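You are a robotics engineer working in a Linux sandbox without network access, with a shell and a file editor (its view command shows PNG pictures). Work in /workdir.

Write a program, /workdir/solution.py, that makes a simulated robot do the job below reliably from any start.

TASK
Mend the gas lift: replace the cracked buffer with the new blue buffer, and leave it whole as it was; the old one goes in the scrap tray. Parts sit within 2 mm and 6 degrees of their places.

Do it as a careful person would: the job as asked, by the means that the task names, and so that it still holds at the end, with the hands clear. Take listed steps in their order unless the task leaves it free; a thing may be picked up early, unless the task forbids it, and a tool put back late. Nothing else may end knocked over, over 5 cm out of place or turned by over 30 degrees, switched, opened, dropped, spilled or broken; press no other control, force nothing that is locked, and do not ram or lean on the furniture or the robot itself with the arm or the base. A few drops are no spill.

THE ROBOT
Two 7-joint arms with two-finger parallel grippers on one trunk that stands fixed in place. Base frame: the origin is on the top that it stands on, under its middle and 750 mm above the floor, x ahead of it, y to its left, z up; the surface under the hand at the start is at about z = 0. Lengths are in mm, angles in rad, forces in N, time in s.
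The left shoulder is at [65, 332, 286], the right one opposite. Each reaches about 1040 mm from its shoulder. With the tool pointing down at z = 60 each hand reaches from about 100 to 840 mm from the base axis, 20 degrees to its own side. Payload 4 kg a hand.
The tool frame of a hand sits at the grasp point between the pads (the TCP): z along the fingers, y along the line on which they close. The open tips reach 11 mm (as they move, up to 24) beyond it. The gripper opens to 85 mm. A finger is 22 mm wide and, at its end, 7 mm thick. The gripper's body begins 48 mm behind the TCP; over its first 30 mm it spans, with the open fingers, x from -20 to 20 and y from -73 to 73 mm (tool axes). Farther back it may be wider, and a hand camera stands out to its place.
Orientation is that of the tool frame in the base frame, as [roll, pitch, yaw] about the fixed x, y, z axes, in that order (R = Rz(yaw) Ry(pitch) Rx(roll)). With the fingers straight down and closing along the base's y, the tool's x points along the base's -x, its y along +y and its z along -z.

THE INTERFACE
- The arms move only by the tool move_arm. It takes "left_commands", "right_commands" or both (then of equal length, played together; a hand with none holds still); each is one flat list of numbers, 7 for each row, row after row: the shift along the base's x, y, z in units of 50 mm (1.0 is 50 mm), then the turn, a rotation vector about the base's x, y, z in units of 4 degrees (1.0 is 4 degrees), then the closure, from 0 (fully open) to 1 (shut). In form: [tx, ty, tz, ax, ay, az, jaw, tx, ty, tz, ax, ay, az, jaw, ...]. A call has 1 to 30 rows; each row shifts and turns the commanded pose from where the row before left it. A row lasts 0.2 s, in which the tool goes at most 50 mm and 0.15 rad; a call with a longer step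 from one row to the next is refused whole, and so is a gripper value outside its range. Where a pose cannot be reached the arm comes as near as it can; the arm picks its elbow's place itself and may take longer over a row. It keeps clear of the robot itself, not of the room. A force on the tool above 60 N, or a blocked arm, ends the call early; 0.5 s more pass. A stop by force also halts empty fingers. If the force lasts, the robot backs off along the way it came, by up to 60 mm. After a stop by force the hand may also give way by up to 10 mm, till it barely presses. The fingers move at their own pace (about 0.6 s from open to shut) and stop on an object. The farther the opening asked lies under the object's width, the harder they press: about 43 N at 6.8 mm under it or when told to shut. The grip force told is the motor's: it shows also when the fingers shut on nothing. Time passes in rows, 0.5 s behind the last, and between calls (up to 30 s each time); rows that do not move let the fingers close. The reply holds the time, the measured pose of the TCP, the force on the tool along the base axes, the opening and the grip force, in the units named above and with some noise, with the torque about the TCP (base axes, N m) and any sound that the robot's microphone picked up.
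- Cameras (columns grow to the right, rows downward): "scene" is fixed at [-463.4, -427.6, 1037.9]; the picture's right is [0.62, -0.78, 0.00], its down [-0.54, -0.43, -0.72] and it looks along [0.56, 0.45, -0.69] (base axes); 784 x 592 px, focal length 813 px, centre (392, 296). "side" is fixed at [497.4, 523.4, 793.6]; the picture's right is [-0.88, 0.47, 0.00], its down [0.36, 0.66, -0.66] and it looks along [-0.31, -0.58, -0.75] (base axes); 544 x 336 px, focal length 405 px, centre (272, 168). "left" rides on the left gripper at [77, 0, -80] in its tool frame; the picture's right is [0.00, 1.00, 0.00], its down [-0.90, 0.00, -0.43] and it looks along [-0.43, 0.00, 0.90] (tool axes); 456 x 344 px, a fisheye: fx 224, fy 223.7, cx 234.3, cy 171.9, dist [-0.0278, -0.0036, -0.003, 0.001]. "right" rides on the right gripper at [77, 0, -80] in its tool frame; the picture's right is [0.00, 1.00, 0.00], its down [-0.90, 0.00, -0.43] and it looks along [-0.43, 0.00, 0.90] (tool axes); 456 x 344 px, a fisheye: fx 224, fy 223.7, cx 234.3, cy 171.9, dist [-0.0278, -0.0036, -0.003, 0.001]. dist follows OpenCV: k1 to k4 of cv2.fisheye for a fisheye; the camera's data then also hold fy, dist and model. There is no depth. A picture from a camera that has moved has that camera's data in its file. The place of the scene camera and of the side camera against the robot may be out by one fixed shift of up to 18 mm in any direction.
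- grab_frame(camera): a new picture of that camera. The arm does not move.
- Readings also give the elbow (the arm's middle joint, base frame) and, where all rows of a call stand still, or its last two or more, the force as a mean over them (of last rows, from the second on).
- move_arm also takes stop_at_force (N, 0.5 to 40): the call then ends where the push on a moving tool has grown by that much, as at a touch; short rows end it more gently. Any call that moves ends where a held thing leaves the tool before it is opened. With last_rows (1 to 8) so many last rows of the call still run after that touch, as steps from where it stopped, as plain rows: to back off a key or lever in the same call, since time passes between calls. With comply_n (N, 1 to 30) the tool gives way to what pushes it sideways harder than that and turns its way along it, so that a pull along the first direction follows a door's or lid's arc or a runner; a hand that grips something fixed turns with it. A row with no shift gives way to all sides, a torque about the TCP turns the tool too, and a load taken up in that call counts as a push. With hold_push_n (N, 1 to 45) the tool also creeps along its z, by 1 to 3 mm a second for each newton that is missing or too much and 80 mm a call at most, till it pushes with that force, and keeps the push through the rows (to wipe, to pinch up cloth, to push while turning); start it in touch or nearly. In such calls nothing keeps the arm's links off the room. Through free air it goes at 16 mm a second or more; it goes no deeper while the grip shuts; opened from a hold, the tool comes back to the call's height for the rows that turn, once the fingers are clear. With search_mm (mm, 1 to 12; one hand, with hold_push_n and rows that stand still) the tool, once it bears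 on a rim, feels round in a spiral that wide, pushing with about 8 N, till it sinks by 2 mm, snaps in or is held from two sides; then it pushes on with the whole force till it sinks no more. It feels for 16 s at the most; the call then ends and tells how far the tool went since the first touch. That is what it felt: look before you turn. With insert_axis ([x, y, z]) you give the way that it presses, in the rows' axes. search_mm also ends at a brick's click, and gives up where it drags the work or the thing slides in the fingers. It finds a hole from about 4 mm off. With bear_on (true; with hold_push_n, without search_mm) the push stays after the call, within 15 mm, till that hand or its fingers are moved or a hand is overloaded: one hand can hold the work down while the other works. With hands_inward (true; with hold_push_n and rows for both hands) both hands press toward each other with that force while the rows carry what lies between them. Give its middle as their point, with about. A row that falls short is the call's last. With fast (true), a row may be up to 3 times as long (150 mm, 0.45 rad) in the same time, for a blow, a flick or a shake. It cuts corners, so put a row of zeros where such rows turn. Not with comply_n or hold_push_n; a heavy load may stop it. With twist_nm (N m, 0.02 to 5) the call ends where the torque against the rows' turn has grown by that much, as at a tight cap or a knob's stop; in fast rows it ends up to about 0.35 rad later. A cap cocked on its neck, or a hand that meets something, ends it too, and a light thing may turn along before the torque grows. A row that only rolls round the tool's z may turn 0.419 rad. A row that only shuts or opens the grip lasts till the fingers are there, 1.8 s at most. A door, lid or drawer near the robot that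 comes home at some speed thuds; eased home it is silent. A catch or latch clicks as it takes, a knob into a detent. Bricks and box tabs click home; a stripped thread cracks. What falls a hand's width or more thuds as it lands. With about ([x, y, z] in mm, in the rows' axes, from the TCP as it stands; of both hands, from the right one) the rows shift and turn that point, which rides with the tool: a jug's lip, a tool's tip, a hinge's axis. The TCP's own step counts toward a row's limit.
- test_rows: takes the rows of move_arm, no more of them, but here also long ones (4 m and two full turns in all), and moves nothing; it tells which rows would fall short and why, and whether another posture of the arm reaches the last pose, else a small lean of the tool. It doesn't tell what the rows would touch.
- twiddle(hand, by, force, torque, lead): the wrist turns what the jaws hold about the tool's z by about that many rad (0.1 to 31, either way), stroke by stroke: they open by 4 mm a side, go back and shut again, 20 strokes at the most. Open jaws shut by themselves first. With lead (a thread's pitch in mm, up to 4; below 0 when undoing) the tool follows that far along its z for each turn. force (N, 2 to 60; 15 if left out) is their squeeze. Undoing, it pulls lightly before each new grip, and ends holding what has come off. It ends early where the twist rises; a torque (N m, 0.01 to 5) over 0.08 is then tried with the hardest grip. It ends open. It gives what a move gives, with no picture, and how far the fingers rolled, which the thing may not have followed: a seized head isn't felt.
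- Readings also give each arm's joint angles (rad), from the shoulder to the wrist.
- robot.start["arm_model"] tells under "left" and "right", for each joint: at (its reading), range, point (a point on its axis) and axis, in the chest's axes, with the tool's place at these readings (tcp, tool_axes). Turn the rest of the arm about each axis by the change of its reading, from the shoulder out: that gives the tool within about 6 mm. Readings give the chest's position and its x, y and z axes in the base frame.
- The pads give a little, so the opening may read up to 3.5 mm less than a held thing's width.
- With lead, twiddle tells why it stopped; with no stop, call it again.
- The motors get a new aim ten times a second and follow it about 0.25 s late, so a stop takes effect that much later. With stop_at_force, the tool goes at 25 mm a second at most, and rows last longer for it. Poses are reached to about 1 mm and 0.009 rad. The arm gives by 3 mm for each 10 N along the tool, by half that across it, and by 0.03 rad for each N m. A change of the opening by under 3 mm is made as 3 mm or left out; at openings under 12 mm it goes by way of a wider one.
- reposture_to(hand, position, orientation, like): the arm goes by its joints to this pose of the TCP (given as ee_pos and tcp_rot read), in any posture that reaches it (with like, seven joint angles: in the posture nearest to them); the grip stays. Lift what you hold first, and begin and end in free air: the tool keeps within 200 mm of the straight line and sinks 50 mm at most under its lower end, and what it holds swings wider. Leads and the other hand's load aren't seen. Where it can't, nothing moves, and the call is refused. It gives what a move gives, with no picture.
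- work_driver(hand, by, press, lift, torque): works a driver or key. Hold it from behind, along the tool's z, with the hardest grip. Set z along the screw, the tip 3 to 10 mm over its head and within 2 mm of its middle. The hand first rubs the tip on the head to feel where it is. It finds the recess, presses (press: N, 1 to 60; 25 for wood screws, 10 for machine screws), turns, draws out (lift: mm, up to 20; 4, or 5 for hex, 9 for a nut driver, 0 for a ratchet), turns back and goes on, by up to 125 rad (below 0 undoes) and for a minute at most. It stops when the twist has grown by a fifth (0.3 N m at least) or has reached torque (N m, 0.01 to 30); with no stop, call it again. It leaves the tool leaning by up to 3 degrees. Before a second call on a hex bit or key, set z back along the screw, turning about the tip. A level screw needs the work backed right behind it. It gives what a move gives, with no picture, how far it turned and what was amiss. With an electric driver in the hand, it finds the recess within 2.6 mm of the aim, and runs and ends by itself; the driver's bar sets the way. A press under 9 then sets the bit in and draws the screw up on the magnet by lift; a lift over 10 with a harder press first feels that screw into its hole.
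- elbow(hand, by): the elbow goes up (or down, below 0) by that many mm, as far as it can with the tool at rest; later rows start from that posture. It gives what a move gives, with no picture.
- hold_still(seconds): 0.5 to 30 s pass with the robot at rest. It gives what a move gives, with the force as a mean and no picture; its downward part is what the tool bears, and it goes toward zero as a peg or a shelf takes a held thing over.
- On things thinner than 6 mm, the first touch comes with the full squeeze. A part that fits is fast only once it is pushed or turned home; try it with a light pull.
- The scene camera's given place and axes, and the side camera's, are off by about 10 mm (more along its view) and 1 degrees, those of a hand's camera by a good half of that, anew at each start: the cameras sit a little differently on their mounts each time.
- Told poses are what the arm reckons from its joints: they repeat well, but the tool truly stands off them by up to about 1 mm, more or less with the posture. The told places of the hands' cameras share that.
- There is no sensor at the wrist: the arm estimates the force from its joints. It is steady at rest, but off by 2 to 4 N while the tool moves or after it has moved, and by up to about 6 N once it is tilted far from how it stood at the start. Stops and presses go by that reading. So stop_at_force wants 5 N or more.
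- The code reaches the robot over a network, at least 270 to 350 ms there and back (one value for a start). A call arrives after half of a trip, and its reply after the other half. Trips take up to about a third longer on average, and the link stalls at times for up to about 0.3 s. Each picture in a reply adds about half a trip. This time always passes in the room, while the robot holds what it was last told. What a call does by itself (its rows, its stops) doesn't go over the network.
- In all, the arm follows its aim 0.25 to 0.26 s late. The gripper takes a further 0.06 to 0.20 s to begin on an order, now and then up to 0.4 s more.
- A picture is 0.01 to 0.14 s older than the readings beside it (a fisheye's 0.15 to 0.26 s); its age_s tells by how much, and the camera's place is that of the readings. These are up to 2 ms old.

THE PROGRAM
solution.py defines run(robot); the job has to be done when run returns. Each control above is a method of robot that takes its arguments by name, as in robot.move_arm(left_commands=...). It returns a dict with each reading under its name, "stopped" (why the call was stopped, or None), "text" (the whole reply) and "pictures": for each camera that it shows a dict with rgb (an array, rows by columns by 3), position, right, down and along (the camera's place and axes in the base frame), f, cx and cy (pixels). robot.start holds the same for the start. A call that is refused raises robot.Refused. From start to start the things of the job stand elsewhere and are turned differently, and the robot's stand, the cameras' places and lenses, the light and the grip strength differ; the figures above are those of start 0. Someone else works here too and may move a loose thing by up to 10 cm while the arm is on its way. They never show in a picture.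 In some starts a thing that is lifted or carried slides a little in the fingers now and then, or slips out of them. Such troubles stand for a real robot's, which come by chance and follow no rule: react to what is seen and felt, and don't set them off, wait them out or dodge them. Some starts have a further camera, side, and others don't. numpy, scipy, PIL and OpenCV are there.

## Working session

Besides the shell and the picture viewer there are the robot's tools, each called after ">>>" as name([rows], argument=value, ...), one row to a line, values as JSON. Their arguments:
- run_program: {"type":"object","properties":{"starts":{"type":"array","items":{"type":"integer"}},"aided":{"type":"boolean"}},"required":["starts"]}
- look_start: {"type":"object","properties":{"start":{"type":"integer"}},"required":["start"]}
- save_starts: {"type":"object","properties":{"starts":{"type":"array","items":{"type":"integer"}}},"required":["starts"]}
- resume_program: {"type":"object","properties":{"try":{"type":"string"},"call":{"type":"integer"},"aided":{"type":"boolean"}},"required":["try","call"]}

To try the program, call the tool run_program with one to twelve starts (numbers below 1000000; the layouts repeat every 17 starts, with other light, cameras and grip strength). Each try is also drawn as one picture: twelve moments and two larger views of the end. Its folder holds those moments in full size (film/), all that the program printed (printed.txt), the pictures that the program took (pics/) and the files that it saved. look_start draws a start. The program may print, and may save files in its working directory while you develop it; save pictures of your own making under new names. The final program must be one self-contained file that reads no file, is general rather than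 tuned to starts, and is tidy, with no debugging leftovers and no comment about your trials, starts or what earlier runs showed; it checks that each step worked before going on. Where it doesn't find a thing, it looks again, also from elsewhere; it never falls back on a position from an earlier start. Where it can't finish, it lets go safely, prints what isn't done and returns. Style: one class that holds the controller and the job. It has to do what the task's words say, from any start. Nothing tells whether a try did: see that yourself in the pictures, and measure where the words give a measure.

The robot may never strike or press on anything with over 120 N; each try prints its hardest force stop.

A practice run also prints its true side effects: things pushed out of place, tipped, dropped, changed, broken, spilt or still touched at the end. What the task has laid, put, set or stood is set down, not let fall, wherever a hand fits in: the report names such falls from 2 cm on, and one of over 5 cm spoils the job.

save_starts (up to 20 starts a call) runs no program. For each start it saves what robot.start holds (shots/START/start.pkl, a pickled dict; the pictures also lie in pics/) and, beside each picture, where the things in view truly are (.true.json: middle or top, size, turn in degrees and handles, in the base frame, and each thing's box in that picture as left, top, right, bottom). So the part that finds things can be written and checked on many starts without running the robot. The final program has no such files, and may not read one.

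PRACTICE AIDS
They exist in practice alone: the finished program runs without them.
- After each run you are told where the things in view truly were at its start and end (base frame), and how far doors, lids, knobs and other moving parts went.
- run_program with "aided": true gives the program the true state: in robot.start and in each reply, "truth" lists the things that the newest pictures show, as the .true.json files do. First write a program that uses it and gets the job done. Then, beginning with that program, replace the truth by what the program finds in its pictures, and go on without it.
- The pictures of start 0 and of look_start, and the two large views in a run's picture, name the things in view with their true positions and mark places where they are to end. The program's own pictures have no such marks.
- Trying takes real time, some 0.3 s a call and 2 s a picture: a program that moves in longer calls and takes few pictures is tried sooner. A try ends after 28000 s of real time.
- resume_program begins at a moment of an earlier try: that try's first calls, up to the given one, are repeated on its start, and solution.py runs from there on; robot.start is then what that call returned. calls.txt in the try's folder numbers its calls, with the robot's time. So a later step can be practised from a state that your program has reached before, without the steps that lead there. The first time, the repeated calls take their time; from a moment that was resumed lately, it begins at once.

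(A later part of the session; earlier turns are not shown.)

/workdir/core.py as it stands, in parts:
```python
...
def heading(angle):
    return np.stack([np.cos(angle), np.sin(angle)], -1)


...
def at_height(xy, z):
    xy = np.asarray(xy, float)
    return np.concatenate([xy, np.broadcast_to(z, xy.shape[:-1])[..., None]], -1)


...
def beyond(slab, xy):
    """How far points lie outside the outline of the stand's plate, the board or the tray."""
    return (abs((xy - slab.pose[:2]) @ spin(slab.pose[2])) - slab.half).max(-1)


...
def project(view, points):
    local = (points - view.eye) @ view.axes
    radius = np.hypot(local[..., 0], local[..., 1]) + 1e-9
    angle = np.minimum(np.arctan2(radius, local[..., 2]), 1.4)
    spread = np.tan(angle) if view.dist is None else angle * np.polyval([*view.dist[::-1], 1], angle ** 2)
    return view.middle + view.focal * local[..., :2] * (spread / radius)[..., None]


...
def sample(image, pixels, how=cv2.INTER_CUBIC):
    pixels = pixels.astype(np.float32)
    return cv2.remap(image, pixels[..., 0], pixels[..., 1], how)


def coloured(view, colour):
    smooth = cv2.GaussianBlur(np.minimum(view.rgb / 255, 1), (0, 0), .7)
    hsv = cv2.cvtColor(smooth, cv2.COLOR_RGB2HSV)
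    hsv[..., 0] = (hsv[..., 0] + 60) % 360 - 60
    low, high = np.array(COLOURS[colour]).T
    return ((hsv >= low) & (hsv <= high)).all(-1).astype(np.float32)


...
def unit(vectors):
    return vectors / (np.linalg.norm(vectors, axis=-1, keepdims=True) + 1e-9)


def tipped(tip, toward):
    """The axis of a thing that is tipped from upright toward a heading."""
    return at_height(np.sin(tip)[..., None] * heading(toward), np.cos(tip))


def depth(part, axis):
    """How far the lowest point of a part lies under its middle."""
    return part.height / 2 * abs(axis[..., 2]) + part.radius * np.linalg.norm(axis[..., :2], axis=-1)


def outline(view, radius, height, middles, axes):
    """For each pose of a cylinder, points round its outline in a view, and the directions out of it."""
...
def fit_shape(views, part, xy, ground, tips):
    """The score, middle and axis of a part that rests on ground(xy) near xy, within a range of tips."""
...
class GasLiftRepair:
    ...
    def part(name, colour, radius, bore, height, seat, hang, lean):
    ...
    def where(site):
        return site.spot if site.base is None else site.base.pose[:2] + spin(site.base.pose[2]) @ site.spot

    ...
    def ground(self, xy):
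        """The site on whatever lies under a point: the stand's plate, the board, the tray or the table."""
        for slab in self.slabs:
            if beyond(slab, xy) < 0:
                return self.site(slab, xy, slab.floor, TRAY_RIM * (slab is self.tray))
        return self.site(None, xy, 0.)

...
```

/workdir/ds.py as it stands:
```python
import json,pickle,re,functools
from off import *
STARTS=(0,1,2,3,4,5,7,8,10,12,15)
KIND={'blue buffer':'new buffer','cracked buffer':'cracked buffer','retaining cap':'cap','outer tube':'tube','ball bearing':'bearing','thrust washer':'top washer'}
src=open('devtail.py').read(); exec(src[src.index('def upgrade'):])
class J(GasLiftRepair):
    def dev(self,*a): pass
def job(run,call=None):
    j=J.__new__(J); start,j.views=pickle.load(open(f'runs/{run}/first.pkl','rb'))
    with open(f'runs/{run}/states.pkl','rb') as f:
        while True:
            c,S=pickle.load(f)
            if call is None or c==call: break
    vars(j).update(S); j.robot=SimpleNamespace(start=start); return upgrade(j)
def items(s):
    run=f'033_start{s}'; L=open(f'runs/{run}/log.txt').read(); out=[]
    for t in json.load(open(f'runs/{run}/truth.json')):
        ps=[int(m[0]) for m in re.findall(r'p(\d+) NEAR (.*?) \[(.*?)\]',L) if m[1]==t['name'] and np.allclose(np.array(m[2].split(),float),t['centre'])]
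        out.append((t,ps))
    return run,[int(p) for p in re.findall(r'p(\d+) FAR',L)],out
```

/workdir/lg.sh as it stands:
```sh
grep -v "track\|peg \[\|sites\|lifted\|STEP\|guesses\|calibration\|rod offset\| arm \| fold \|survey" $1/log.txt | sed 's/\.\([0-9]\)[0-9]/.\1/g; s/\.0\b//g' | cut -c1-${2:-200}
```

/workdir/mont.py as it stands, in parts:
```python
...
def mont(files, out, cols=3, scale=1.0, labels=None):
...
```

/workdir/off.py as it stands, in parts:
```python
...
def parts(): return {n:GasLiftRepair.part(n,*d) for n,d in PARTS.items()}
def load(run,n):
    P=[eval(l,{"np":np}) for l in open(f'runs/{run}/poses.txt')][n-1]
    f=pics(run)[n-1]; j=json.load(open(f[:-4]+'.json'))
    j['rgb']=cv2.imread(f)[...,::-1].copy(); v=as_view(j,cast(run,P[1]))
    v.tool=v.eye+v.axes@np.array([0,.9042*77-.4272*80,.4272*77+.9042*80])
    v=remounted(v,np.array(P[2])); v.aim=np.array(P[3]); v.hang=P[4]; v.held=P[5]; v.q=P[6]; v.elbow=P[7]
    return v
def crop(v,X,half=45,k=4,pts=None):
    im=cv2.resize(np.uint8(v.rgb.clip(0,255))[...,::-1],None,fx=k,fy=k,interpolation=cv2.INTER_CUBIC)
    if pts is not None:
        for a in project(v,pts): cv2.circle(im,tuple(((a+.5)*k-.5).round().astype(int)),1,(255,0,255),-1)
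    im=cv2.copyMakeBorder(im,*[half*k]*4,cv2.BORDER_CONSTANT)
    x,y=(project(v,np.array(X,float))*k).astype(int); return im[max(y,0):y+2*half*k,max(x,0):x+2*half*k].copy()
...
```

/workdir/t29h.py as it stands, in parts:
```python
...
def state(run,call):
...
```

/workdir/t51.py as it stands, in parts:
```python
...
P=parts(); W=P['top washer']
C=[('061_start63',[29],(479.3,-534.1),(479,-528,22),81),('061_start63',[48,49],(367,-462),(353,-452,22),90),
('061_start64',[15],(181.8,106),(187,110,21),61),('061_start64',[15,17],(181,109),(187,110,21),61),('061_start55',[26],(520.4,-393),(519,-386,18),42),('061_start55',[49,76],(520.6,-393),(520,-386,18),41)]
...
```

>>> run_program(starts=[0,1,2,3,4,5,7,8,10,12], aided=true)

```text
start 0: the program ran to its end; ended at 745 s after 464 calls; force stops 0; side effects: none; picture: runs/062_start0/film.png
truly, at the start (base frame, mm): gas lift stand middle [309.0, 57.0, 105.0], turned -92.0 degrees; blue buffer middle [189.0, -187.0, 18.0], turned 158.0 degrees; outer tube middle [309.0, 57.0, 130.0], turned -92.0 degrees; thrust washer middle [309.0, 57.0, 197.0], turned -92.0 degrees; retaining cap middle [309.0, 57.0, 206.0], turned -92.0 degrees; scrap top [188.0, 229.0, 4.0], turned -104.0 degrees; gas lift leaflet middle [530.0, -26.0, 133.0], turned -100.0 degrees; peg board middle [253.0, -142.0, 13.0], turned -89.0 degrees
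truly, at the end (base frame, mm): gas lift stand middle [309.0, 57.0, 105.0], turned -92.0 degrees; blue buffer middle [192.0, -186.0, 18.0], turned 157.0 degrees; outer tube middle [309.0, 57.0, 130.0], turned -92.0 degrees; thrust washer middle [318.0, -142.0, 19.0], turned -30.0 degrees; retaining cap middle [190.0, -81.0, 16.0], turned -93.0 degrees; scrap top [188.0, 229.0, 4.0], turned -104.0 degrees; peg board middle [256.0, -142.0, 13.0], turned -90.0 degrees; gas lift leaflet middle [530.0, -26.0, 133.0], turned -99.0 degrees; scrap tray middle [188.0, 229.0, 15.0], turned -104.0 degrees; stool cover middle [171.0, -532.0, 22.0], its own corners [[64.0, -498.0, 1.0], [159.0, -609.0, 7.0], [186.0, -558.0, 60.0], [263.0, -398.0, 1.0]], 25% lying open; orange work t-shirt middle [133.0, 642.0, 44.0], its own corners (two of the hem, then the upper outer ends) [[141.0, 548.0, 3.0], [115.0, 652.0, 2.0], [261.0, 561.0, 12.0], [73.0, 573.0, 1.0]], the middle of its top edge [165.0, 752.0, 5.0], 12% lying open
Trying again because the top washer slipped out of the fingers.
Trying again because the top washer slipped out of the fingers.

start 1: the program ran to its end; ended at 589 s after 352 calls; force stops 0; side effects: none; picture: runs/062_start1/film.png
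truly, at the start (base frame, mm): gas lift stand middle [327.0, -82.0, 105.0], turned -76.0 degrees; blue buffer middle [294.0, -322.0, 18.0], turned -61.0 degrees; outer tube middle [327.0, -82.0, 130.0], turned -76.0 degrees; thrust washer middle [327.0, -82.0, 197.0], turned -76.0 degrees; retaining cap middle [327.0, -82.0, 206.0], turned -76.0 degrees; scrap top [229.0, 87.0, 4.0], turned -78.0 degrees
truly, at the end (base frame, mm): gas lift stand middle [327.0, -82.0, 105.0], turned -76.0 degrees; blue buffer middle [298.0, -325.0, 18.0], turned -61.0 degrees; outer tube middle [326.0, -82.0, 130.0], turned -76.0 degrees; thrust washer middle [338.0, -231.0, 19.0], turned -74.0 degrees; retaining cap middle [306.0, -257.0, 16.0], turned -76.0 degrees; scrap top [229.0, 87.0, 4.0], turned -78.0 degrees; peg board middle [276.0, -290.0, 13.0], turned -92.0 degrees; gas lift leaflet middle [583.0, -39.0, 133.0], turned -79.0 degrees; scrap tray middle [229.0, 87.0, 15.0], turned -78.0 degrees

start 2: the program ran to its end; ended at 794 s after 484 calls; force stops 0; side effects: none; picture: runs/062_start2/film.png
truly, at the start (base frame, mm): gas lift stand middle [225.0, 288.0, 105.0], turned -137.0 degrees; blue buffer middle [69.0, 78.0, 18.0], turned -121.0 degrees; outer tube middle [225.0, 288.0, 130.0], turned -137.0 degrees; thrust washer middle [225.0, 288.0, 197.0], turned -137.0 degrees; retaining cap middle [225.0, 288.0, 206.0], turned -137.0 degrees; scrap top [378.0, 390.0, 4.0], turned -108.0 degrees; gas lift leaflet middle [443.0, 19.0, 133.0], turned -144.0 degrees; scrap tray middle [378.0, 390.0, 15.0], turned -108.0 degrees
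truly, at the end (base frame, mm): gas lift stand middle [225.0, 288.0, 105.0], turned -137.0 degrees; blue buffer middle [69.0, 66.0, 18.0], turned -121.0 degrees; outer tube middle [225.0, 288.0, 130.0], turned -137.0 degrees; thrust washer middle [188.0, 27.0, 19.0], turned 132.0 degrees; retaining cap middle [143.0, -29.0, 16.0], turned -139.0 degrees; scrap top [378.0, 390.0, 4.0], turned -108.0 degrees; peg board middle [144.0, 69.0, 13.0], turned -135.0 degrees; gas lift leaflet middle [443.0, 19.0, 133.0], turned -144.0 degrees; stool cover middle [-185.0, -143.0, 22.0], its own corners [[-236.0, -44.0, 1.0], [-247.0, -189.0, 7.0], [-192.0, -173.0, 60.0], [-24.0, -113.0, 1.0]], 25% lying open; scrap tray middle [378.0, 390.0, 15.0], turned -108.0 degrees
Trying again because the top washer slipped out of the fingers.
Trying again because the top washer slipped out of the fingers.
Trying again because the top washer slipped out of the fingers.
Trying again because the top washer slipped out of the fingers.
Trying again because the top washer slipped out of the fingers.
Trying again because the top washer is not where it was.

start 3: the program ran to its end; ended at 662 s after 390 calls; force stops 0; side effects: none; picture: runs/062_start3/film.png
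truly, at the start (base frame, mm): gas lift stand middle [244.0, -93.0, 105.0], turned -74.0 degrees; blue buffer middle [225.0, -359.0, 18.0], turned 62.0 degrees; outer tube middle [244.0, -93.0, 130.0], turned -74.0 degrees; thrust washer middle [244.0, -93.0, 197.0], turned -74.0 degrees; retaining cap middle [244.0, -93.0, 206.0], turned -74.0 degrees; scrap top [256.0, 92.0, 4.0], turned -94.0 degrees; scrap tray middle [256.0, 92.0, 15.0], turned -94.0 degrees
truly, at the end (base frame, mm): gas lift stand middle [244.0, -93.0, 105.0], turned -74.0 degrees; blue buffer middle [229.0, -370.0, 18.0], turned 63.0 degrees; outer tube middle [244.0, -93.0, 130.0], turned -74.0 degrees; thrust washer middle [290.0, -239.0, 19.0], turned 120.0 degrees; retaining cap middle [241.0, -232.0, 16.0], turned -72.0 degrees; scrap top [256.0, 92.0, 4.0], turned -94.0 degrees; peg board middle [297.0, -300.0, 13.0], turned -88.0 degrees; gas lift leaflet middle [588.0, -176.0, 133.0], turned -97.0 degrees; scrap tray middle [256.0, 92.0, 15.0], turned -94.0 degrees
Trying again because the top washer slipped out of the fingers.

start 4: the program ran to its end; ended at 746 s after 431 calls; force stops 0; side effects: none; picture: runs/062_start4/film.png
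truly, at the start (base frame, mm): gas lift stand middle [389.0, -167.0, 105.0], turned -33.0 degrees; blue buffer middle [472.0, -416.0, 18.0], turned -71.0 degrees; outer tube middle [389.0, -167.0, 130.0], turned -33.0 degrees; thrust washer middle [389.0, -167.0, 197.0], turned -33.0 degrees; retaining cap middle [389.0, -167.0, 206.0], turned -33.0 degrees; scrap top [203.0, -123.0, 4.0], turned -38.0 degrees; gas lift leaflet middle [525.0, 16.0, 133.0], turned -43.0 degrees; peg board middle [484.0, -350.0, 13.0], turned -45.0 degrees
truly, at the end (base frame, mm): gas lift stand middle [389.0, -167.0, 105.0], turned -33.0 degrees; blue buffer middle [473.0, -416.0, 18.0], turned -72.0 degrees; outer tube middle [389.0, -167.0, 130.0], turned -33.0 degrees; thrust washer middle [440.0, -310.0, 19.0], turned -179.0 degrees; retaining cap middle [575.0, -339.0, 16.0], turned -33.0 degrees; scrap top [203.0, -123.0, 4.0], turned -38.0 degrees; peg board middle [485.0, -350.0, 13.0], turned -45.0 degrees; scrap tray middle [203.0, -123.0, 15.0], turned -38.0 degrees; gas lift leaflet middle [525.0, 16.0, 133.0], turned -43.0 degrees
Trying again because the top washer slipped out of the fingers.
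Trying again because the top washer slipped out of the fingers.
Trying again because the top washer slipped out of the fingers.

start 5: the program ran to its end; ended at 1033 s after 649 calls; force stops 0; side effects: none; picture: runs/062_start5/film.png
truly, at the start (base frame, mm): gas lift stand middle [179.0, 119.0, 105.0], turned -111.0 degrees; blue buffer middle [231.0, -175.0, 18.0], turned 152.0 degrees; outer tube middle [179.0, 119.0, 130.0], turned -111.0 degrees; thrust washer middle [179.0, 119.0, 197.0], turned -111.0 degrees; retaining cap middle [179.0, 119.0, 206.0], turned -111.0 degrees; scrap top [276.0, 282.0, 4.0], turned -90.0 degrees; gas lift leaflet middle [563.0, 48.0, 133.0], turned -96.0 degrees
truly, at the end (base frame, mm): gas lift stand middle [179.0, 119.0, 105.0], turned -111.0 degrees; blue buffer middle [232.0, -175.0, 18.0], turned 152.0 degrees; outer tube middle [179.0, 119.0, 130.0], turned -111.0 degrees; thrust washer middle [356.0, -89.0, 19.0], turned -175.0 degrees; retaining cap middle [238.0, -26.0, 16.0], turned -114.0 degrees; scrap top [276.0, 282.0, 4.0], turned -90.0 degrees; peg board middle [296.0, -90.0, 13.0], turned -90.0 degrees; gas lift leaflet middle [563.0, 48.0, 133.0], turned -96.0 degrees; scrap tray middle [276.0, 282.0, 15.0], turned -90.0 degrees; stool cover middle [221.0, -482.0, 22.0], its own corners [[114.0, -448.0, 1.0], [209.0, -559.0, 7.0], [236.0, -508.0, 60.0], [313.0, -348.0, 1.0]], 25% lying open
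Trying again because the top washer slipped out of the fingers.
Trying again because there is no way to carry the top washer.
Trying again because the top washer slipped out of the fingers.
Trying again because the top washer is not where it was.
Trying again because the top washer was not found.

start 7: the program ran to its end; ended at 818 s after 506 calls; force stops 0; side effects: none; picture: runs/062_start7/film.png
truly, at the start (base frame, mm): gas lift stand middle [294.0, -257.0, 105.0], turned -61.0 degrees; blue buffer middle [441.0, -388.0, 18.0], turned -149.0 degrees; outer tube middle [294.0, -257.0, 130.0], turned -61.0 degrees; thrust washer middle [294.0, -257.0, 197.0], turned -61.0 degrees; retaining cap middle [294.0, -257.0, 206.0], turned -61.0 degrees; scrap top [208.0, -98.0, 4.0], turned -66.0 degrees; gas lift leaflet middle [552.0, -42.0, 133.0], turned -54.0 degrees; scrap tray middle [208.0, -98.0, 15.0], turned -66.0 degrees
truly, at the end (base frame, mm): gas lift stand middle [294.0, -257.0, 105.0], turned -61.0 degrees; blue buffer middle [443.0, -392.0, 18.0], turned -148.0 degrees; outer tube middle [294.0, -257.0, 130.0], turned -61.0 degrees; thrust washer middle [431.0, -330.0, 19.0], turned -137.0 degrees; retaining cap middle [480.0, -465.0, 16.0], turned -59.0 degrees; scrap top [208.0, -98.0, 4.0], turned -66.0 degrees; peg board middle [477.0, -368.0, 13.0], turned -43.0 degrees; gas lift leaflet middle [552.0, -42.0, 133.0], turned -54.0 degrees; scrap tray middle [208.0, -98.0, 15.0], turned -66.0 degrees
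Trying again because the top washer slipped out of the fingers.
Trying again because the top washer slipped out of the fingers.
Trying again because the top washer slipped out of the fingers.
Trying again because the top washer slipped out of the fingers.
Trying again because the top washer slipped out of the fingers.

start 8: the program ran to its end; ended at 817 s after 456 calls; force stops 0; side effects: none; picture: runs/062_start8/film.png
truly, at the start (base frame, mm): gas lift stand middle [348.0, 111.0, 105.0], turned -110.0 degrees; blue buffer middle [284.0, -134.0, 18.0], turned -118.0 degrees; outer tube middle [348.0, 111.0, 130.0], turned -110.0 degrees; thrust washer middle [348.0, 111.0, 197.0], turned -110.0 degrees; retaining cap middle [348.0, 111.0, 206.0], turned -110.0 degrees; scrap top [208.0, 286.0, 4.0], turned -95.0 degrees
truly, at the end (base frame, mm): gas lift stand middle [348.0, 111.0, 105.0], turned -110.0 degrees; blue buffer middle [294.0, -130.0, 18.0], turned -116.0 degrees; outer tube middle [348.0, 111.0, 130.0], turned -110.0 degrees; thrust washer middle [301.0, -25.0, 19.0], turned -56.0 degrees; retaining cap middle [375.0, -152.0, 16.0], turned -109.0 degrees; scrap top [208.0, 286.0, 4.0], turned -95.0 degrees; peg board middle [308.0, -86.0, 13.0], turned -89.0 degrees; scrap tray middle [208.0, 286.0, 15.0], turned -95.0 degrees; gas lift leaflet middle [609.0, 190.0, 133.0], turned -91.0 degrees
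Trying again because the top washer slipped out of the fingers.
Trying again because the top washer slipped out of the fingers.
Trying again because the top washer slipped out of the fingers.
Trying again because the top washer slipped out of the fingers.

start 10: the program ran to its end; ended at 783 s after 470 calls; force stops 0; side effects: none; picture: runs/062_start10/film.png
truly, at the start (base frame, mm): gas lift stand middle [227.0, -86.0, 105.0], turned -67.0 degrees; blue buffer middle [249.0, -347.0, 18.0], turned 36.0 degrees; outer tube middle [227.0, -86.0, 130.0], turned -67.0 degrees; thrust washer middle [227.0, -86.0, 197.0], turned -67.0 degrees; retaining cap middle [227.0, -86.0, 206.0], turned -67.0 degrees; scrap top [246.0, 90.0, 4.0], turned -79.0 degrees; gas lift leaflet middle [568.0, -21.0, 133.0], turned -102.0 degrees; scrap tray middle [246.0, 90.0, 15.0], turned -79.0 degrees
truly, at the end (base frame, mm): gas lift stand middle [227.0, -86.0, 105.0], turned -67.0 degrees; blue buffer middle [256.0, -360.0, 18.0], turned 37.0 degrees; outer tube middle [227.0, -86.0, 130.0], turned -67.0 degrees; thrust washer middle [260.0, -223.0, 10.0], turned 53.0 degrees; retaining cap middle [164.0, -237.0, 7.0], turned -108.0 degrees; scrap top [246.0, 90.0, 4.0], turned -79.0 degrees; scrap tray middle [246.0, 90.0, 15.0], turned -79.0 degrees; peg board middle [301.0, -303.0, 13.0], turned -89.0 degrees; gas lift leaflet middle [568.0, -21.0, 133.0], turned -102.0 degrees
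Trying again because the top washer slipped out of the fingers.
Trying again because the top washer slipped out of the fingers.
Trying again because the top washer slipped out of the fingers.
Trying again because the top washer slipped out of the fingers.
Trying again because the top washer slipped out of the fingers.
Trying again because the top washer slipped out of the fingers.
Trying again because the top washer slipped out of the fingers.

start 12: the program ran to its end; ended at 798 s after 484 calls; force stops 0; side effects: none; picture: runs/062_start12/film.png
truly, at the start (base frame, mm): gas lift stand middle [297.0, -301.0, 105.0], turned -40.0 degrees; blue buffer middle [493.0, -527.0, 18.0], turned 5.0 degrees; outer tube middle [297.0, -301.0, 130.0], turned -40.0 degrees; thrust washer middle [297.0, -301.0, 197.0], turned -40.0 degrees; retaining cap middle [297.0, -301.0, 206.0], turned -40.0 degrees; scrap top [160.0, -211.0, 4.0], turned -47.0 degrees; gas lift leaflet middle [649.0, -149.0, 133.0], turned -43.0 degrees
truly, at the end (base frame, mm): gas lift stand middle [297.0, -301.0, 105.0], turned -40.0 degrees; blue buffer middle [513.0, -530.0, 18.0], turned 2.0 degrees; outer tube middle [297.0, -301.0, 130.0], turned -40.0 degrees; thrust washer middle [433.0, -409.0, 19.0], turned 159.0 degrees; retaining cap middle [557.0, -400.0, 16.0], turned -57.0 degrees; scrap top [160.0, -211.0, 4.0], turned -47.0 degrees; peg board middle [484.0, -440.0, 13.0], turned -36.0 degrees; gas lift leaflet middle [649.0, -149.0, 133.0], turned -43.0 degrees; scrap tray middle [160.0, -211.0, 15.0], turned -47.0 degrees; stool cover middle [709.0, -750.0, 22.0], its own corners [[610.0, -801.0, 1.0], [755.0, -813.0, 7.0], [739.0, -758.0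, 60.0], [679.0, -590.0, 1.0]], 25% lying open
Trying again because the top washer was not gripped.
Trying again because the top washer slipped out of the fingers.
Trying again because the top washer slipped out of the fingers.
Trying again because the top washer slipped out of the fingers.
```

```bash
cd /workdir && for s in 0 1 2 3 4 5 7 8 10 12; do echo == $s; grep -h "DATA\|FIT\|RECOVERED\|GAVE\|LET FALL\|MISHAP" runs/062_start$s/log.txt | sed 's/"xy.*"centre"/c/; s/"cap.*//; s/the top washer//' | cut -c1-130; done
```

```text
== 0
144 c85 p15 LET FALL True [-0.14 -10.82]
167 c105 p20 DATA {"first": 16, c: [179.0, -103.0, 10.0], "tilt": 0, 
220 c134 p25 RECOVERED 2
243 c148 p26 LET FALL False [1.43 5.86]
266 c168 p31 DATA {"first": 27, c: [317.0, -136.0, 20.0], "tilt": 58, 
270 c172 p32 FIT 0.41 [0.54 -0.04 0.41] 1.41 1.61
341 c204 p36 MISHAP  slipped out of the fingers 19.60 [175.56 19.64 31.90 0.64 -0.15]
383 c232 p43 DATA {"first": 39, c: [116.0, 3.0, 1.0], "tilt": 0, 
418 c252 p46 MISHAP  slipped out of the fingers 21.10 [324.90 -145.57 212.60 -0.30 -0.15]
533 c328 p63 RECOVERED 14
557 c342 p64 LET FALL True [-10.50 2.52]
582 c362 p69 DATA {"first": 65, c: [167.0, -75.0, 10.0], "tilt": 180, 
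631 c391 p74 RECOVERED 2
654 c405 p75 LET FALL False [-5.18 -1.84]
679 c425 p80 DATA {"first": 76, c: [296.0, -150.0, 10.0], "tilt": 180, 
745 c464 p86 RECOVERED 3
== 1
145 c84 p15 LET FALL True [-11.72 -3.43]
169 c104 p20 DATA {"first": 16, c: [280.0, -262.0, 10.0], "tilt": 0, 
234 c142 p26 RECOVERED 3
262 c156 p27 LET FALL False [0.69 -5.84]
288 c176 p32 DATA {"first": 28, c: [336.0, -258.0, 10.0], "tilt": 180, 
339 c204 p37 RECOVERED 2
365 c218 p38 LET FALL True [2.06 -12.63]
388 c238 p43 DATA {"first": 39, c: [310.0, -280.0, 10.0], "tilt": 180, 
447 c271 p49 RECOVERED 2
470 c285 p50 LET FALL False [7.50 1.48]
495 c305 p55 DATA {"first": 51, c: [355.0, -224.0, 15.0], "tilt": 158, 
501 c309 p56 FIT 0.43 [-0.03 -0.84 0.30] 0.31 0.41
589 c352 p62 RECOVERED 4
== 2
154 c85 p15 LET FALL True [-12.65 2.84]
176 c105 p20 DATA {"first": 16, c: [116.0, -11.0, 10.0], "tilt": 180, 
206 c122 p23 MISHAP  slipped out of the fingers 20.80 [107.76 -8.40 39.80 -3.36 -0.15]
254 c149 p28 MISHAP  slipped out of the fingers 21.80 [182.32 26.83 47.70 -2.20 -0.15]
277 c162 p31 RECOVERED 11
300 c176 p32 LET FALL False [-5.69 1.48]
320 c196 p37 DATA {"first": 33, c: [167.0, 40.0, 10.0], "tilt": 180, 
351 c214 p40 MISHAP  slipped out of the fingers 20.80 [158.52 41.50 36.90 -3.36 -0.15]
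409 c246 p46 RECOVERED 7
434 c260 p47 LET FALL True [10.42 -2.94]
454 c280 p52 DATA {"first": 48, c: [166.0, -35.0, 10.0], "tilt": 180, 
510 c312 p58 RECOVERED 2
533 c326 p59 LET FALL False [3.82 5.00]
554 c346 p64 DATA {"first": 60, c: [192.0, 34.0, 19.0], "tilt": 135, 
559 c350 p65 FIT 0.45 [-0.60 -0.04 0.29] 0.85 0.83
619 c381 p69 MISHAP  slipped out of the fingers 18.90 [294.33 568.04 31.20 -3.15 -0.15]
657 c402 p73 MISHAP  slipped out of the fingers 20.80 [307.48 561.31 31.20 -1.16 -0.15]
686 c419 p77 MISHAP  is not where it was 36.80 [293.90 564.68 40.97 -3.25 -0.15]
794 c484 p91 RECOVERED 19
== 3
141 c83 p15 LET FALL True [8.41 -9.14]
166 c103 p20 DATA {"first": 16, c: [263.0, -231.0, 10.0], "tilt": 0, 
232 c140 p26 RECOVERED 3
254 c154 p27 LET FALL False [5.56 6.51]
280 c174 p32 DATA {"first": 28, c: [294.0, -230.0, 19.0], "tilt": 48, 
286 c178 p33 FIT 0.35 [0.09 0.45 0.30] 1.01 0.93
350 c210 p37 MISHAP  slipped out of the fingers 20.80 [407.65 93.10 27.50 0.84 -0.15]
410 c243 p43 RECOVERED 9
436 c257 p44 LET FALL True [-9.05 5.82]
464 c277 p49 DATA {"first": 45, c: [217.0, -232.0, 10.0], "tilt": 0, 
516 c305 p54 RECOVERED 2
538 c319 p55 LET FALL False [8.50 -1.34]
563 c339 p60 DATA {"first": 56, c: [297.0, -242.0, 20.0], "tilt": 53, 
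567 c343 p61 FIT 0.34 [-0.38 0.73 -0.12] -0.20 -0.33
662 c390 p67 RECOVERED 4
== 4
149 c84 p15 LET FALL True [-7.74 -8.69]
170 c104 p20 DATA {"first": 16, c: [553.0, -365.0, 10.0], "tilt": 180, 
222 c132 p25 RECOVERED 2
245 c146 p26 LET FALL False [-7.08 1.45]
270 c166 p31 DATA {"first": 27, c: [422.0, -311.0, 15.0], "tilt": 157, 
276 c170 p32 FIT 0.50 [0.43 0.17 -0.34] 3.01 -3.10
366 c213 p38 RECOVERED 4
392 c227 p39 LET FALL True [-10.20 -7.73]
413 c247 p44 DATA {"first": 40, c: [557.0, -353.0, 10.0], "tilt": 180, 
465 c275 p49 RECOVERED 2
489 c289 p50 LET FALL False [3.30 -5.59]
518 c309 p55 DATA {"first": 51, c: [446.0, -327.0, 15.0], "tilt": 158, 
524 c313 p56 FIT 0.44 [0.33 0.24 0.35] -2.89 -1.19
588 c346 p60 MISHAP  slipped out of the fingers 20.80 [304.90 -442.64 31.10 2.56 -0.15]
627 c368 p64 MISHAP  slipped out of the fingers 19.60 [302.69 -449.14 29.10 0.36 0.15]
686 c400 p69 MISHAP  slipped out of the fingers 20.40 [312.66 -438.67 32.50 1.51 -0.15]
746 c431 p75 RECOVERED 20
== 5
154 c84 p15 LET FALL True [2.41 10.85]
180 c104 p20 DATA {"first": 16, c: [231.0, -5.0, 10.0], "tilt": 0, 
261 c145 p27 RECOVERED 3
285 c159 p28 LET FALL False [6.81 -0.80]
307 c179 p33 DATA {"first": 29, c: [361.0, -91.0, 21.0], "tilt": 60, 
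312 c183 p34 FIT 0.27 [-4.26 0.81 -0.54] 2.58 -0.02
342 c196 p35 MISHAP  slipped out of the fingers 18.90 [371.00 34.58 259.70 -2.38 0.42]
380 c223 p42 DATA {"first": 38, c: [527.0, 361.0, 1.0], "tilt": 0, 
407 c243 p47 DATA {"first": 43, c: [527.0, 361.0, 1.0], "tilt": 0, 
432 c299 p51 MISHAP there is no way to carry  85.30 [461.52 259.00 54.00 -0.20 0.00]
510 c331 p56 RECOVERED 11
538 c345 p57 LET FALL True [-10.24 6.25]
568 c365 p62 DATA {"first": 58, c: [221.0, -17.0, 17.0], "tilt": 32, 
574 c369 p63 FIT 0.56 [-0.29 -1.17 0.25] 2.73 2.59
666 c414 p68 MISHAP  slipped out of the fingers 18.50 [366.90 114.84 203.90 -0.51 -0.15]
702 c442 p75 DATA {"first": 71, c: [358.0, 113.0, 1.0], "tilt": 0, 
731 c462 p80 DATA {"first": 76, c: [308.0, 39.0, 1.0], "tilt": 0, 
807 c503 p86 MISHAP  is not where it was 37.60 [313.77 42.00 40.10 0.33 -0.15]
849 c531 p93 DATA {"first": 89, c: [304.0, 52.0, 1.0], "tilt": 0, 
892 c559 p100 DATA {"first": 96, c: [304.0, 52.0, 1.0], "tilt": 0, 
933 c591 p107 MISHAP  was not found 85.30 [398.76 18.00 280.00 -0.20 0.00]
969 c617 p114 DATA {"first": 110, c: [304.0, 52.0, 1.0], "tilt": 0, 
1033 c649 p120 RECOVERED 22
== 7
142 c83 p15 LET FALL True [0.03 -12.15]
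163 c103 p20 DATA {"first": 16, c: [477.0, -480.0, 17.0], "tilt": 34, 
167 c107 p21 FIT 0.50 [0.28 0.24 0.60] -1.56 -1.60
259 c159 p28 RECOVERED 5
281 c173 p29 LET FALL False [-6.93 -0.99]
306 c193 p34 DATA {"first": 30, c: [411.0, -329.0, 15.0], "tilt": 21, 
313 c197 p35 FIT 0.50 [-0.11 0.67 -0.45] -2.94 -2.93
384 c232 p39 MISHAP  slipped out of the fingers 20.00 [290.23 -451.50 28.30 2.05 -0.15]
421 c253 p43 MISHAP  slipped out of the fingers 20.00 [285.83 -453.51 31.70 2.47 -0.15]
458 c275 p47 MISHAP  slipped out of the fingers 16.70 [290.74 -450.02 30.30 1.52 -0.15]
496 c303 p54 DATA {"first": 50, c: [362.0, -441.0, 1.0], "tilt": 0, 
547 c332 p59 RECOVERED 19
572 c346 p60 LET FALL True [10.49 2.96]
591 c366 p65 DATA {"first": 61, c: [501.0, -467.0, 10.0], "tilt": 0, 
644 c398 p71 RECOVERED 2
667 c412 p72 LET FALL False [6.40 -0.05]
692 c432 p77 DATA {"first": 73, c: [449.0, -332.0, 10.0], "tilt": 0, 
722 c450 p80 MISHAP  slipped out of the fingers 19.30 [453.88 -335.53 40.40 2.47 0.15]
759 c473 p84 MISHAP  slipped out of the fingers 21.60 [456.89 -327.83 48.20 0.69 -0.15]
818 c506 p90 RECOVERED 12
== 8
150 c83 p15 LET FALL True [11.93 4.99]
171 c103 p20 DATA {"first": 16, c: [383.0, -150.0, 22.0], "tilt": 90, 
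175 c107 p21 FIT 0.31 [-6.41 12.60 0.00] 1.51 0.31
317 c172 p29 RECOVERED 6
340 c186 p30 LET FALL False [-5.90 1.12]
371 c206 p35 DATA {"first": 31, c: [273.0, -32.0, 10.0], "tilt": 0, 
403 c223 p38 MISHAP  slipped out of the fingers 19.50 [267.69 -28.70 40.00 -0.62 0.15]
441 c244 p42 MISHAP  slipped out of the fingers 19.20 [266.70 -31.87 36.30 0.11 0.15]
502 c276 p48 RECOVERED 12
529 c290 p49 LET FALL True [-9.52 -8.47]
552 c310 p54 DATA {"first": 50, c: [345.0, -166.0, 10.0], "tilt": 0, 
583 c327 p57 MISHAP  slipped out of the fingers 18.80 [341.01 -172.72 37.10 -1.98 -0.15]
624 c348 p61 MISHAP  slipped out of the fingers 18.80 [343.52 -173.42 36.70 -1.98 -0.15]
691 c382 p67 RECOVERED 12
714 c396 p68 LET FALL False [-3.60 -7.74]
742 c416 p73 DATA {"first": 69, c: [286.0, -46.0, 10.0], "tilt": 0, 
817 c456 p79 RECOVERED 3
== 10
156 c85 p15 LET FALL True [5.88 -9.70]
183 c105 p20 DATA {"first": 16, c: [249.0, -249.0, 10.0], "tilt": 0, 
224 c128 p24 MISHAP  slipped out of the fingers 20.40 [284.23 -290.31 65.70 0.00 0.15]
262 c156 p31 DATA {"first": 27, c: [293.0, -313.0, 10.0], "tilt": 0, 
290 c176 p36 DATA {"first": 32, c: [293.0, -313.0, 10.0], "tilt": 0, 
322 c193 p39 MISHAP  slipped out of the fingers 18.70 [292.21 -318.62 39.70 1.47 0.15]
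362 c215 p43 MISHAP  slipped out of the fingers 11.20 [295.83 -320.35 37.10 1.26 0.15]
437 c256 p50 RECOVERED 18
460 c270 p51 LET FALL False [-7.69 -0.34]
482 c290 p56 DATA {"first": 52, c: [283.0, -292.0, 19.0], "tilt": 46, 
487 c294 p57 FIT 0.46 [-1.03 -0.27 0.45] 3.08 3.13
556 c328 p61 MISHAP  slipped out of the fingers 20.40 [297.36 -231.54 200.30 0.00 -0.15]
594 c356 p68 DATA {"first": 64, c: [256.0, -222.0, 10.0], "tilt": 0, 
620 c376 p73 DATA {"first": 69, c: [256.0, -222.0, 10.0], "tilt": 0, 
659 c401 p77 MISHAP  slipped out of the fingers 19.70 [261.91 -222.07 40.50 0.00 -0.15]
698 c422 p81 MISHAP  slipped out of the fingers 11.20 [251.69 -228.52 40.80 0.63 0.15]
768 c462 p87 MISHAP  slipped out of the fingers 19.70 [260.24 -217.63 36.40 1.47 -0.15]
782 c470 p89 GAVE UP all tries with  have failed
== 12
145 c83 p15 LET FALL True [9.68 6.93]
164 c103 p20 DATA {"first": 16, c: [560.0, -395.0, 10.0], "tilt": 0, 
244 c145 p27 RECOVERED 3
266 c159 p28 LET FALL False [-7.91 -1.50]
292 c179 p33 DATA {"first": 29, c: [403.0, -409.0, 19.0], "tilt": 45, 
298 c183 p34 FIT 0.20 [9.72 5.35 0.31] -2.45 -2.82
320 c192 p35 MISHAP  was not gripped 18.80 [402.08 -409.22 35.10 3.46 0.00]
364 c220 p42 DATA {"first": 38, c: [406.0, -500.0, 10.0], "tilt": 0, 
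407 c247 p46 MISHAP  slipped out of the fingers 20.70 [401.50 -501.92 38.50 0.38 0.15]
446 c268 p50 MISHAP  slipped out of the fingers 19.90 [400.05 -499.39 36.50 2.89 -0.15]
506 c300 p56 RECOVERED 18
532 c314 p57 LET FALL True [-0.53 -11.34]
553 c334 p62 DATA {"first": 58, c: [547.0, -421.0, 10.0], "tilt": 0, 
611 c369 p67 MISHAP  slipped out of the fingers 18.80 [545.08 -426.94 39.40 1.21 0.15]
701 c421 p75 RECOVERED 11
724 c435 p76 LET FALL False [6.89 -1.68]
746 c455 p81 DATA {"first": 77, c: [452.0, -420.0, 10.0], "tilt": 0, 
798 c484 p86 RECOVERED 2
```

```bash
cd /workdir && cat > t54h.py <<'E'
from ds import *
import json,re,pickle
def data():
    D=[]
    for s in (0,1,2,3,4,5,7,8,10,12):
        run=f'062_start{s}'
        for l in open(f'runs/{run}/log.txt'):
            if ' DATA ' in l:
                d=json.loads(l[l.index('{'):]); d['run']=run; d['call']=int(l.split()[1][1:]); d['tilt']=min(d['tilt'],180-d['tilt']); D.append(d)
    return D
def floors(d):
    from t29h import state
    S=state(d['run'],d['call']); sl=S['slabs']
    return lambda p: np.max([s.floor*(beyond(s,p)<0) for s in sl],0)
E
cat > t54.py <<'E'
from t54h import *
D=[d for d in data() if d['tilt']>10]
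ims=[]
for d in D:
    for k in range(5): ims.append(crop(load(d['run'],d['first']+k),d['centre'],half=32,k=2))
mont(ims,'v/a.png',10,labels=[f"{d['run'][9:]} {d['tilt']}" for d in D for k in range(5)])
print(len(D),len(data()))
E
python3 t54.py; nproc
```

```text
14 51
2
```

View /workdir/v/a.png

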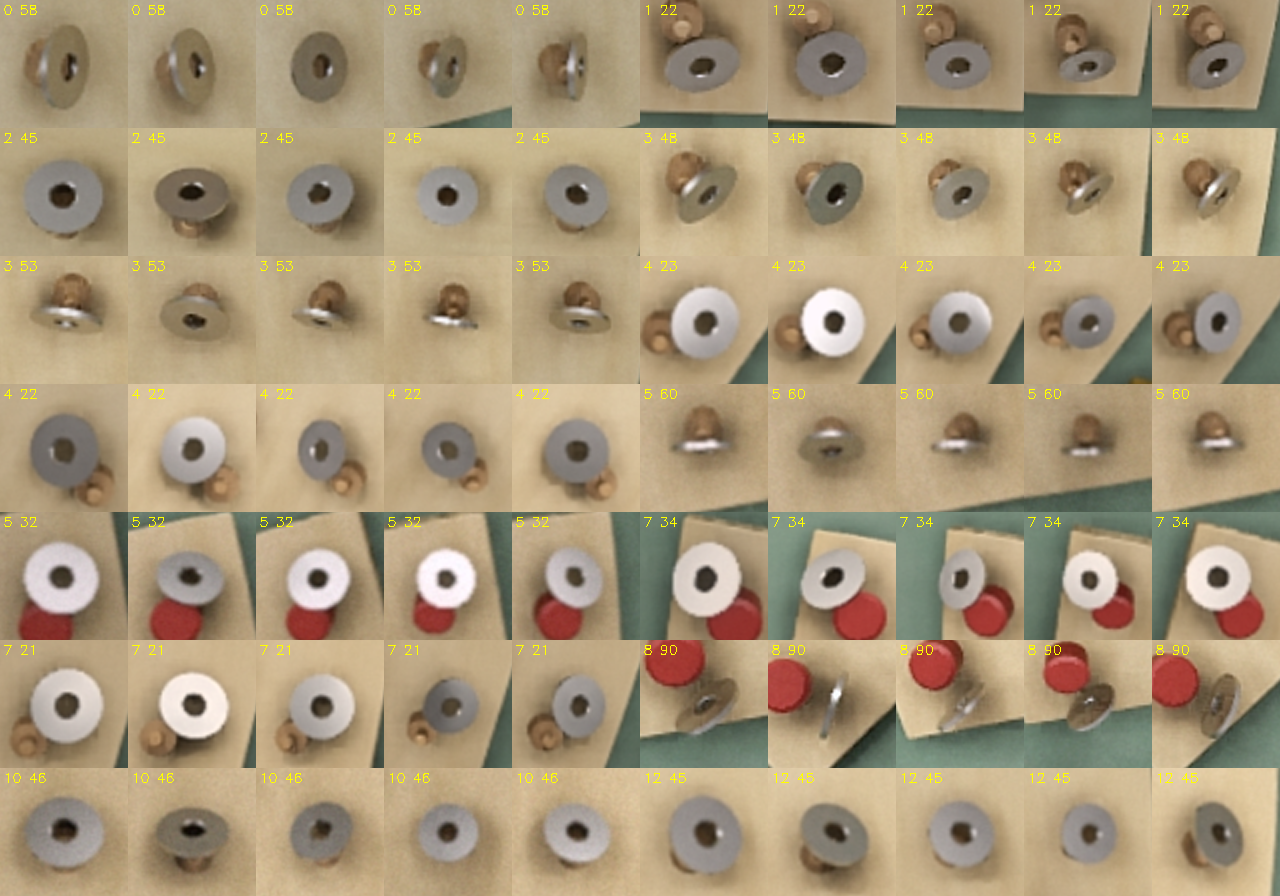

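```bash
cd /workdir && cat > t55.py <<'E'
from t54h import *
import core,sys
W=parts()['top washer']
D=data()
for d in D: d['V']=[load(d['run'],d['first']+k) for k in range(5)]; d['F']=floors(d); d['xy']=np.array(d['xy']); d['c']=np.array(d['centre'])
T=[d for d in D if d['tilt']>10]; FL=[d for d in D if d['tilt']<=10]
def ev(sub,L,tips=(.3,np.pi/2),show=False):
    out=[]
    for d in L:
        s,m,a=fit_shape([d['V'][k] for k in sub],W,d['xy'],d['F'],tips)
        out.append((s,np.linalg.norm(m-d['c']),np.degrees(np.arccos(a[2]))-d['tilt'],np.linalg.norm(d['xy']-d['c'][:2])))
    return np.array(out)
if __name__=='__main__':
  for sub in ((2,4),(0,2,4),(0,1,2,4),(1,2,4),(0,1,2,3,4)):
    o=ev(sub,T); print(sub,'ok',((o[:,1]<3)&(abs(o[:,2])<15)).sum()); print(o.T)
E
python3 t55.py
```

```text
(2, 4) ok 10
[[  0.37   0.24   0.42   0.32   0.3    0.46   0.45   0.26   0.5    0.42   0.27   0.24   0.48   0.45]
 [  0.76   6.52   0.71   0.61   0.84   0.75   0.89   5.3    1.52   0.4   17.91  16.45   1.18   0.79]
 [ -0.99  44.63   3.78  -0.09  -1.32   3.5    5.18 -32.23   6.45   1.61  44.6   -6.84   4.18   4.92]
 [  6.19  18.45  10.42   7.99   7.85  16.5   18.29   6.8   17.56  15.73  18.06  19.28   8.39   9.42]]
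(0, 2, 4) ok 9
[[  0.37   0.24   0.42   0.23   0.3    0.48   0.45   0.23   0.52   0.44   0.26   0.19   0.47   0.46]
 [  0.77  22.11   0.81   6.99   0.68   0.82   0.64   5.21   1.9    0.74  18.05  21.97   1.34   0.78]
 [ -1.41  62.55   4.59 -30.81  -1.67   3.99   2.96 -31.64   9.07   3.53  44.33  -2.93   5.17   4.9 ]
 [  6.19  18.45  10.42   7.99   7.85  16.5   18.29   6.8   17.56  15.73  18.06  19.28   8.39   9.42]]
(0, 1, 2, 4) ok 11
[[ 0.36  0.28  0.41  0.34  0.32  0.5   0.47  0.28  0.49  0.43  0.23  0.21  0.45  0.46]
 [ 0.76 22.23  0.6   0.72  0.68  0.76  0.87  0.96  1.58  0.76 18.18 19.83  1.04  0.46]
 [-0.69 64.6   3.14 -0.27 -1.66  3.53  4.94 -3.09  6.76  3.59 45.04 -7.82  2.53  1.88]
 [ 6.19 18.45 10.42  7.99  7.85 16.5  18.29  6.8  17.56 15.73 18.06 19.28  8.39  9.42]]
(1, 2, 4) ok 10
[[  0.36   0.25   0.41   0.34   0.33   0.49   0.47   0.26   0.47   0.42   0.25   0.24   0.45   0.45]
 [  0.75   4.96   0.62   0.56   0.73   0.75   0.71   5.47   1.5    0.62  17.95  16.43   1.02   0.52]
 [ -0.8   30.46   3.23  -0.59  -1.57   3.58   4.27 -33.89   5.62   2.74  55.82  -7.61   2.75   1.52]
 [  6.19  18.45  10.42   7.99   7.85  16.5   18.29   6.8   17.56  15.73  18.06  19.28   8.39   9.42]]
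(0, 1, 2, 3, 4) ok 10
[[  0.36   0.26   0.41   0.34   0.3    0.49   0.46   0.23   0.5    0.43   0.21   0.18   0.46   0.46]
 [  0.75  22.3    0.74   0.65   0.57   0.68   1.     6.54   1.54   0.86  17.98  16.87   1.16   0.5 ]
 [ -0.67  64.51   4.2   -0.88  -1.76   3.01   5.62 -39.36   6.44   4.14  44.84  -0.78   3.4    2.66]
 [  6.19  18.45  10.42   7.99   7.85  16.5   18.29   6.8   17.56  15.73  18.06  19.28   8.39   9.42]]
```

```bash
cd /workdir && cat > t56.py <<'E'
from t55 import *
import t55,time
PAR=dict(span=22,n=12000,c0=60,blur=.6,red=3,keep=60,pre=.6,k=3,flat=0,start=1.)
def field(view):
    key=(PAR['c0'],PAR['red'],PAR['pre'],PAR['k'])
    if getattr(view,'key',None)!=key:
        im=cv2.GaussianBlur(view.rgb,(0,0),PAR['pre']) if PAR['pre'] else view.rgb
        slope=np.gradient(im,axis=1)+1j*np.gradient(im,axis=0)
        e=(slope**2).sum(-1)/(cv2.dilate((abs(slope)**2).sum(-1),np.ones((PAR['k'],)*2))+PAR['c0'])
        if PAR['red']: e=e*(1-cv2.dilate(coloured(view,'red'),np.ones((PAR['red'],)*2)))
        view.e=np.float32(np.dstack([e.real,e.imag])); view.key=key
    return view.e
def rs(view,part,middles,axes,margin):
    edges=cv2.GaussianBlur(field(view),(0,0),PAR['blur']*margin)
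    mouths = middles + part.height / 2 * axes * np.sign(((view.eye - middles) * axes).sum(1, keepdims=True))
    lines = outline(view, part.radius, part.height, middles, axes), outline(view, part.bore, 0, mouths, axes)
    points, outward = (np.concatenate([outer[:, :18], inner[:, :18:2]], 1) for outer, inner in zip(*lines))
    pixels, beside = project(view, np.array([points, points + .1 * outward]))
    normals = np.angle((beside - pixels) @ [1, 1j])
    return (sample(edges, pixels, cv2.INTER_LINEAR) * heading(2 * normals)).sum(-1).mean(1)
def fs(views, part, xy, ground, tips):
    random = np.random.default_rng(0); size=13; K=PAR['keep']
    poses = np.r_[xy, np.mean(tips), 0] + random.uniform(-1, 1, (PAR['n'], 4)) * [PAR['span'], PAR['span'], np.ptp(tips) / 2, np.pi]
    for scale in np.geomspace(PAR['start'], .06, 9):
        poses[:, 2] = poses[:, 2].clip(*tips)
        axes = tipped(poses[:, 2], poses[:, 3])
        lowest = part.radius * axes[:, 2:] * unit(axes[:, :2]) - part.height / 2 * axes[:, :2] * (poses[:, 2:3] < 1.55)
        middles = at_height(poses[:, :2], ground(poses[:, :2] + lowest) + depth(part, axes))
        S=np.array([rs(view, part, middles, axes, part.radius * max(.3 * scale, .1)) for view in views])
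        scores = S.mean(0)-PAR['flat']*S.std(0)
        best = np.argsort(-scores)[:K]
        poses = np.repeat(poses[best], 1500//K, 0) + random.normal(0, scale, (1500, 4)) * [.2 * size, .2 * size, .3, .4]
    return scores[best[0]], middles[best[0]], axes[best[0]]
t55.fit_shape=fs
extra=dict(run='061_start63',V=[load('061_start63',n) for n in (48,48,48,48,49)],F=lambda p:9+0*p[:,0],xy=np.array([367,-462.]),c=np.array([353,-452,22.]),tilt=90)
def trial(sub=(0,1,2,4),**kw):
    old=dict(PAR); PAR.update(kw); t=time.time(); o=ev(sub,T); x=ev((0,4),[extra]); o=np.r_[o,x]; PAR.update(old)
    ok=(o[:,1]<3)&(abs(o[:,2])<15); print(sub,kw,'ok',ok.sum(),'min ok %.2f'%o[ok,0].min(),'bad',[(i,round(o[i,0],2)) for i in np.where(~ok)[0].tolist()],'%.0fs'%(time.time()-t),flush=True)
if __name__=='__main__':
    trial(); trial(c0=200); trial(flat=.5); trial(flat=1); trial(blur=.4); trial(keep=300); trial(red=7); trial(k=5); trial(pre=0)
E
python3 t56.py 2>&1 | sed 's/np.float64//g'
```

```text
(0, 1, 2, 4) {} ok 11 min ok 0.32 bad [(3, (0.23)), (7, (0.25)), (11, (0.27)), (14, (0.28))] 12s
(0, 1, 2, 4) {'c0': 200} ok 13 min ok 0.23 bad [(11, (0.25)), (14, (0.25))] 13s
(0, 1, 2, 4) {'flat': 0.5} ok 11 min ok 0.29 bad [(3, (0.22)), (7, (0.22)), (11, (0.18)), (14, (0.24))] 12s
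(0, 1, 2, 4) {'flat': 1} ok 10 min ok 0.30 bad [(3, (0.21)), (4, (0.19)), (7, (0.21)), (11, (0.17)), (14, (0.23))] 12s
(0, 1, 2, 4) {'blur': 0.4} ok 12 min ok 0.38 bad [(7, (0.27)), (11, (0.21)), (14, (0.29))] 13s
(0, 1, 2, 4) {'keep': 300} ok 12 min ok 0.31 bad [(7, (0.24)), (11, (0.25)), (14, (0.28))] 12s
(0, 1, 2, 4) {'red': 7} ok 11 min ok 0.32 bad [(3, (0.23)), (7, (0.25)), (11, (0.21)), (14, (0.28))] 13s
(0, 1, 2, 4) {'k': 5} ok 11 min ok 0.27 bad [(3, (0.2)), (7, (0.21)), (11, (0.18)), (14, (0.25))] 13s
(0, 1, 2, 4) {'pre': 0} ok 12 min ok 0.26 bad [(3, (0.2)), (11, (0.18)), (14, (0.25))] 13s
```

```bash
cd /workdir && cat > t57.py <<'E'
from t56 import *
PAR.update(c0=200,keep=150)
ims=[]
for d,sub in ((T[11],(0,1,2,4)),(extra,(0,4)),(T[7],(0,1,2,4))):
    V=[d['V'][k] for k in sub]
    PAR.update(span=22,start=1); bad=fs(V,W,d['xy'],d['F'],(.3,np.pi/2))
    t=np.radians(d['tilt']); PAR.update(span=1.5,start=.3); good=fs(V,W,d['c'][:2],d['F'],(t-.1,min(t+.1,np.pi/2)))
    for s,m,a in (bad,good):
        print(round(s,2),m-d['c'],a,np.array([rs(v,W,m[None],a[None],1.3)[0] for v in V]))
        for v in V: ims.append(crop(v,d['c'],40,3,np.r_[outline(v,13,2,m[None],a[None])[0][0][:18],outline(v,5,0,m[None],a[None])[0][0][:18:2]]))
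mont(ims,'v/a.png',4)
E
python3 t57.py
```

```text
0.26 [11.73  8.67 -0.71] [0.91 0.   0.41] [0.18 0.07 0.41 0.36]
0.17 [0.25 0.27 0.  ] [-0.9  -0.44  0.  ] [0.24 0.15 0.08 0.2 ]
0.24 [-11.68   7.33   0.04] [-0.84  0.54  0.06] [0.1  0.39]
0.2 [0.06 0.41 0.  ] [0.96 0.27 0.  ] [0.16 0.24]
0.23 [-0.58 -0.64 -0.45] [ 0.83 -0.15  0.53] [0.22 0.29 0.2  0.2 ]
0.23 [-0.59 -0.67 -0.48] [ 0.83 -0.14  0.53] [0.22 0.29 0.2  0.21]
```

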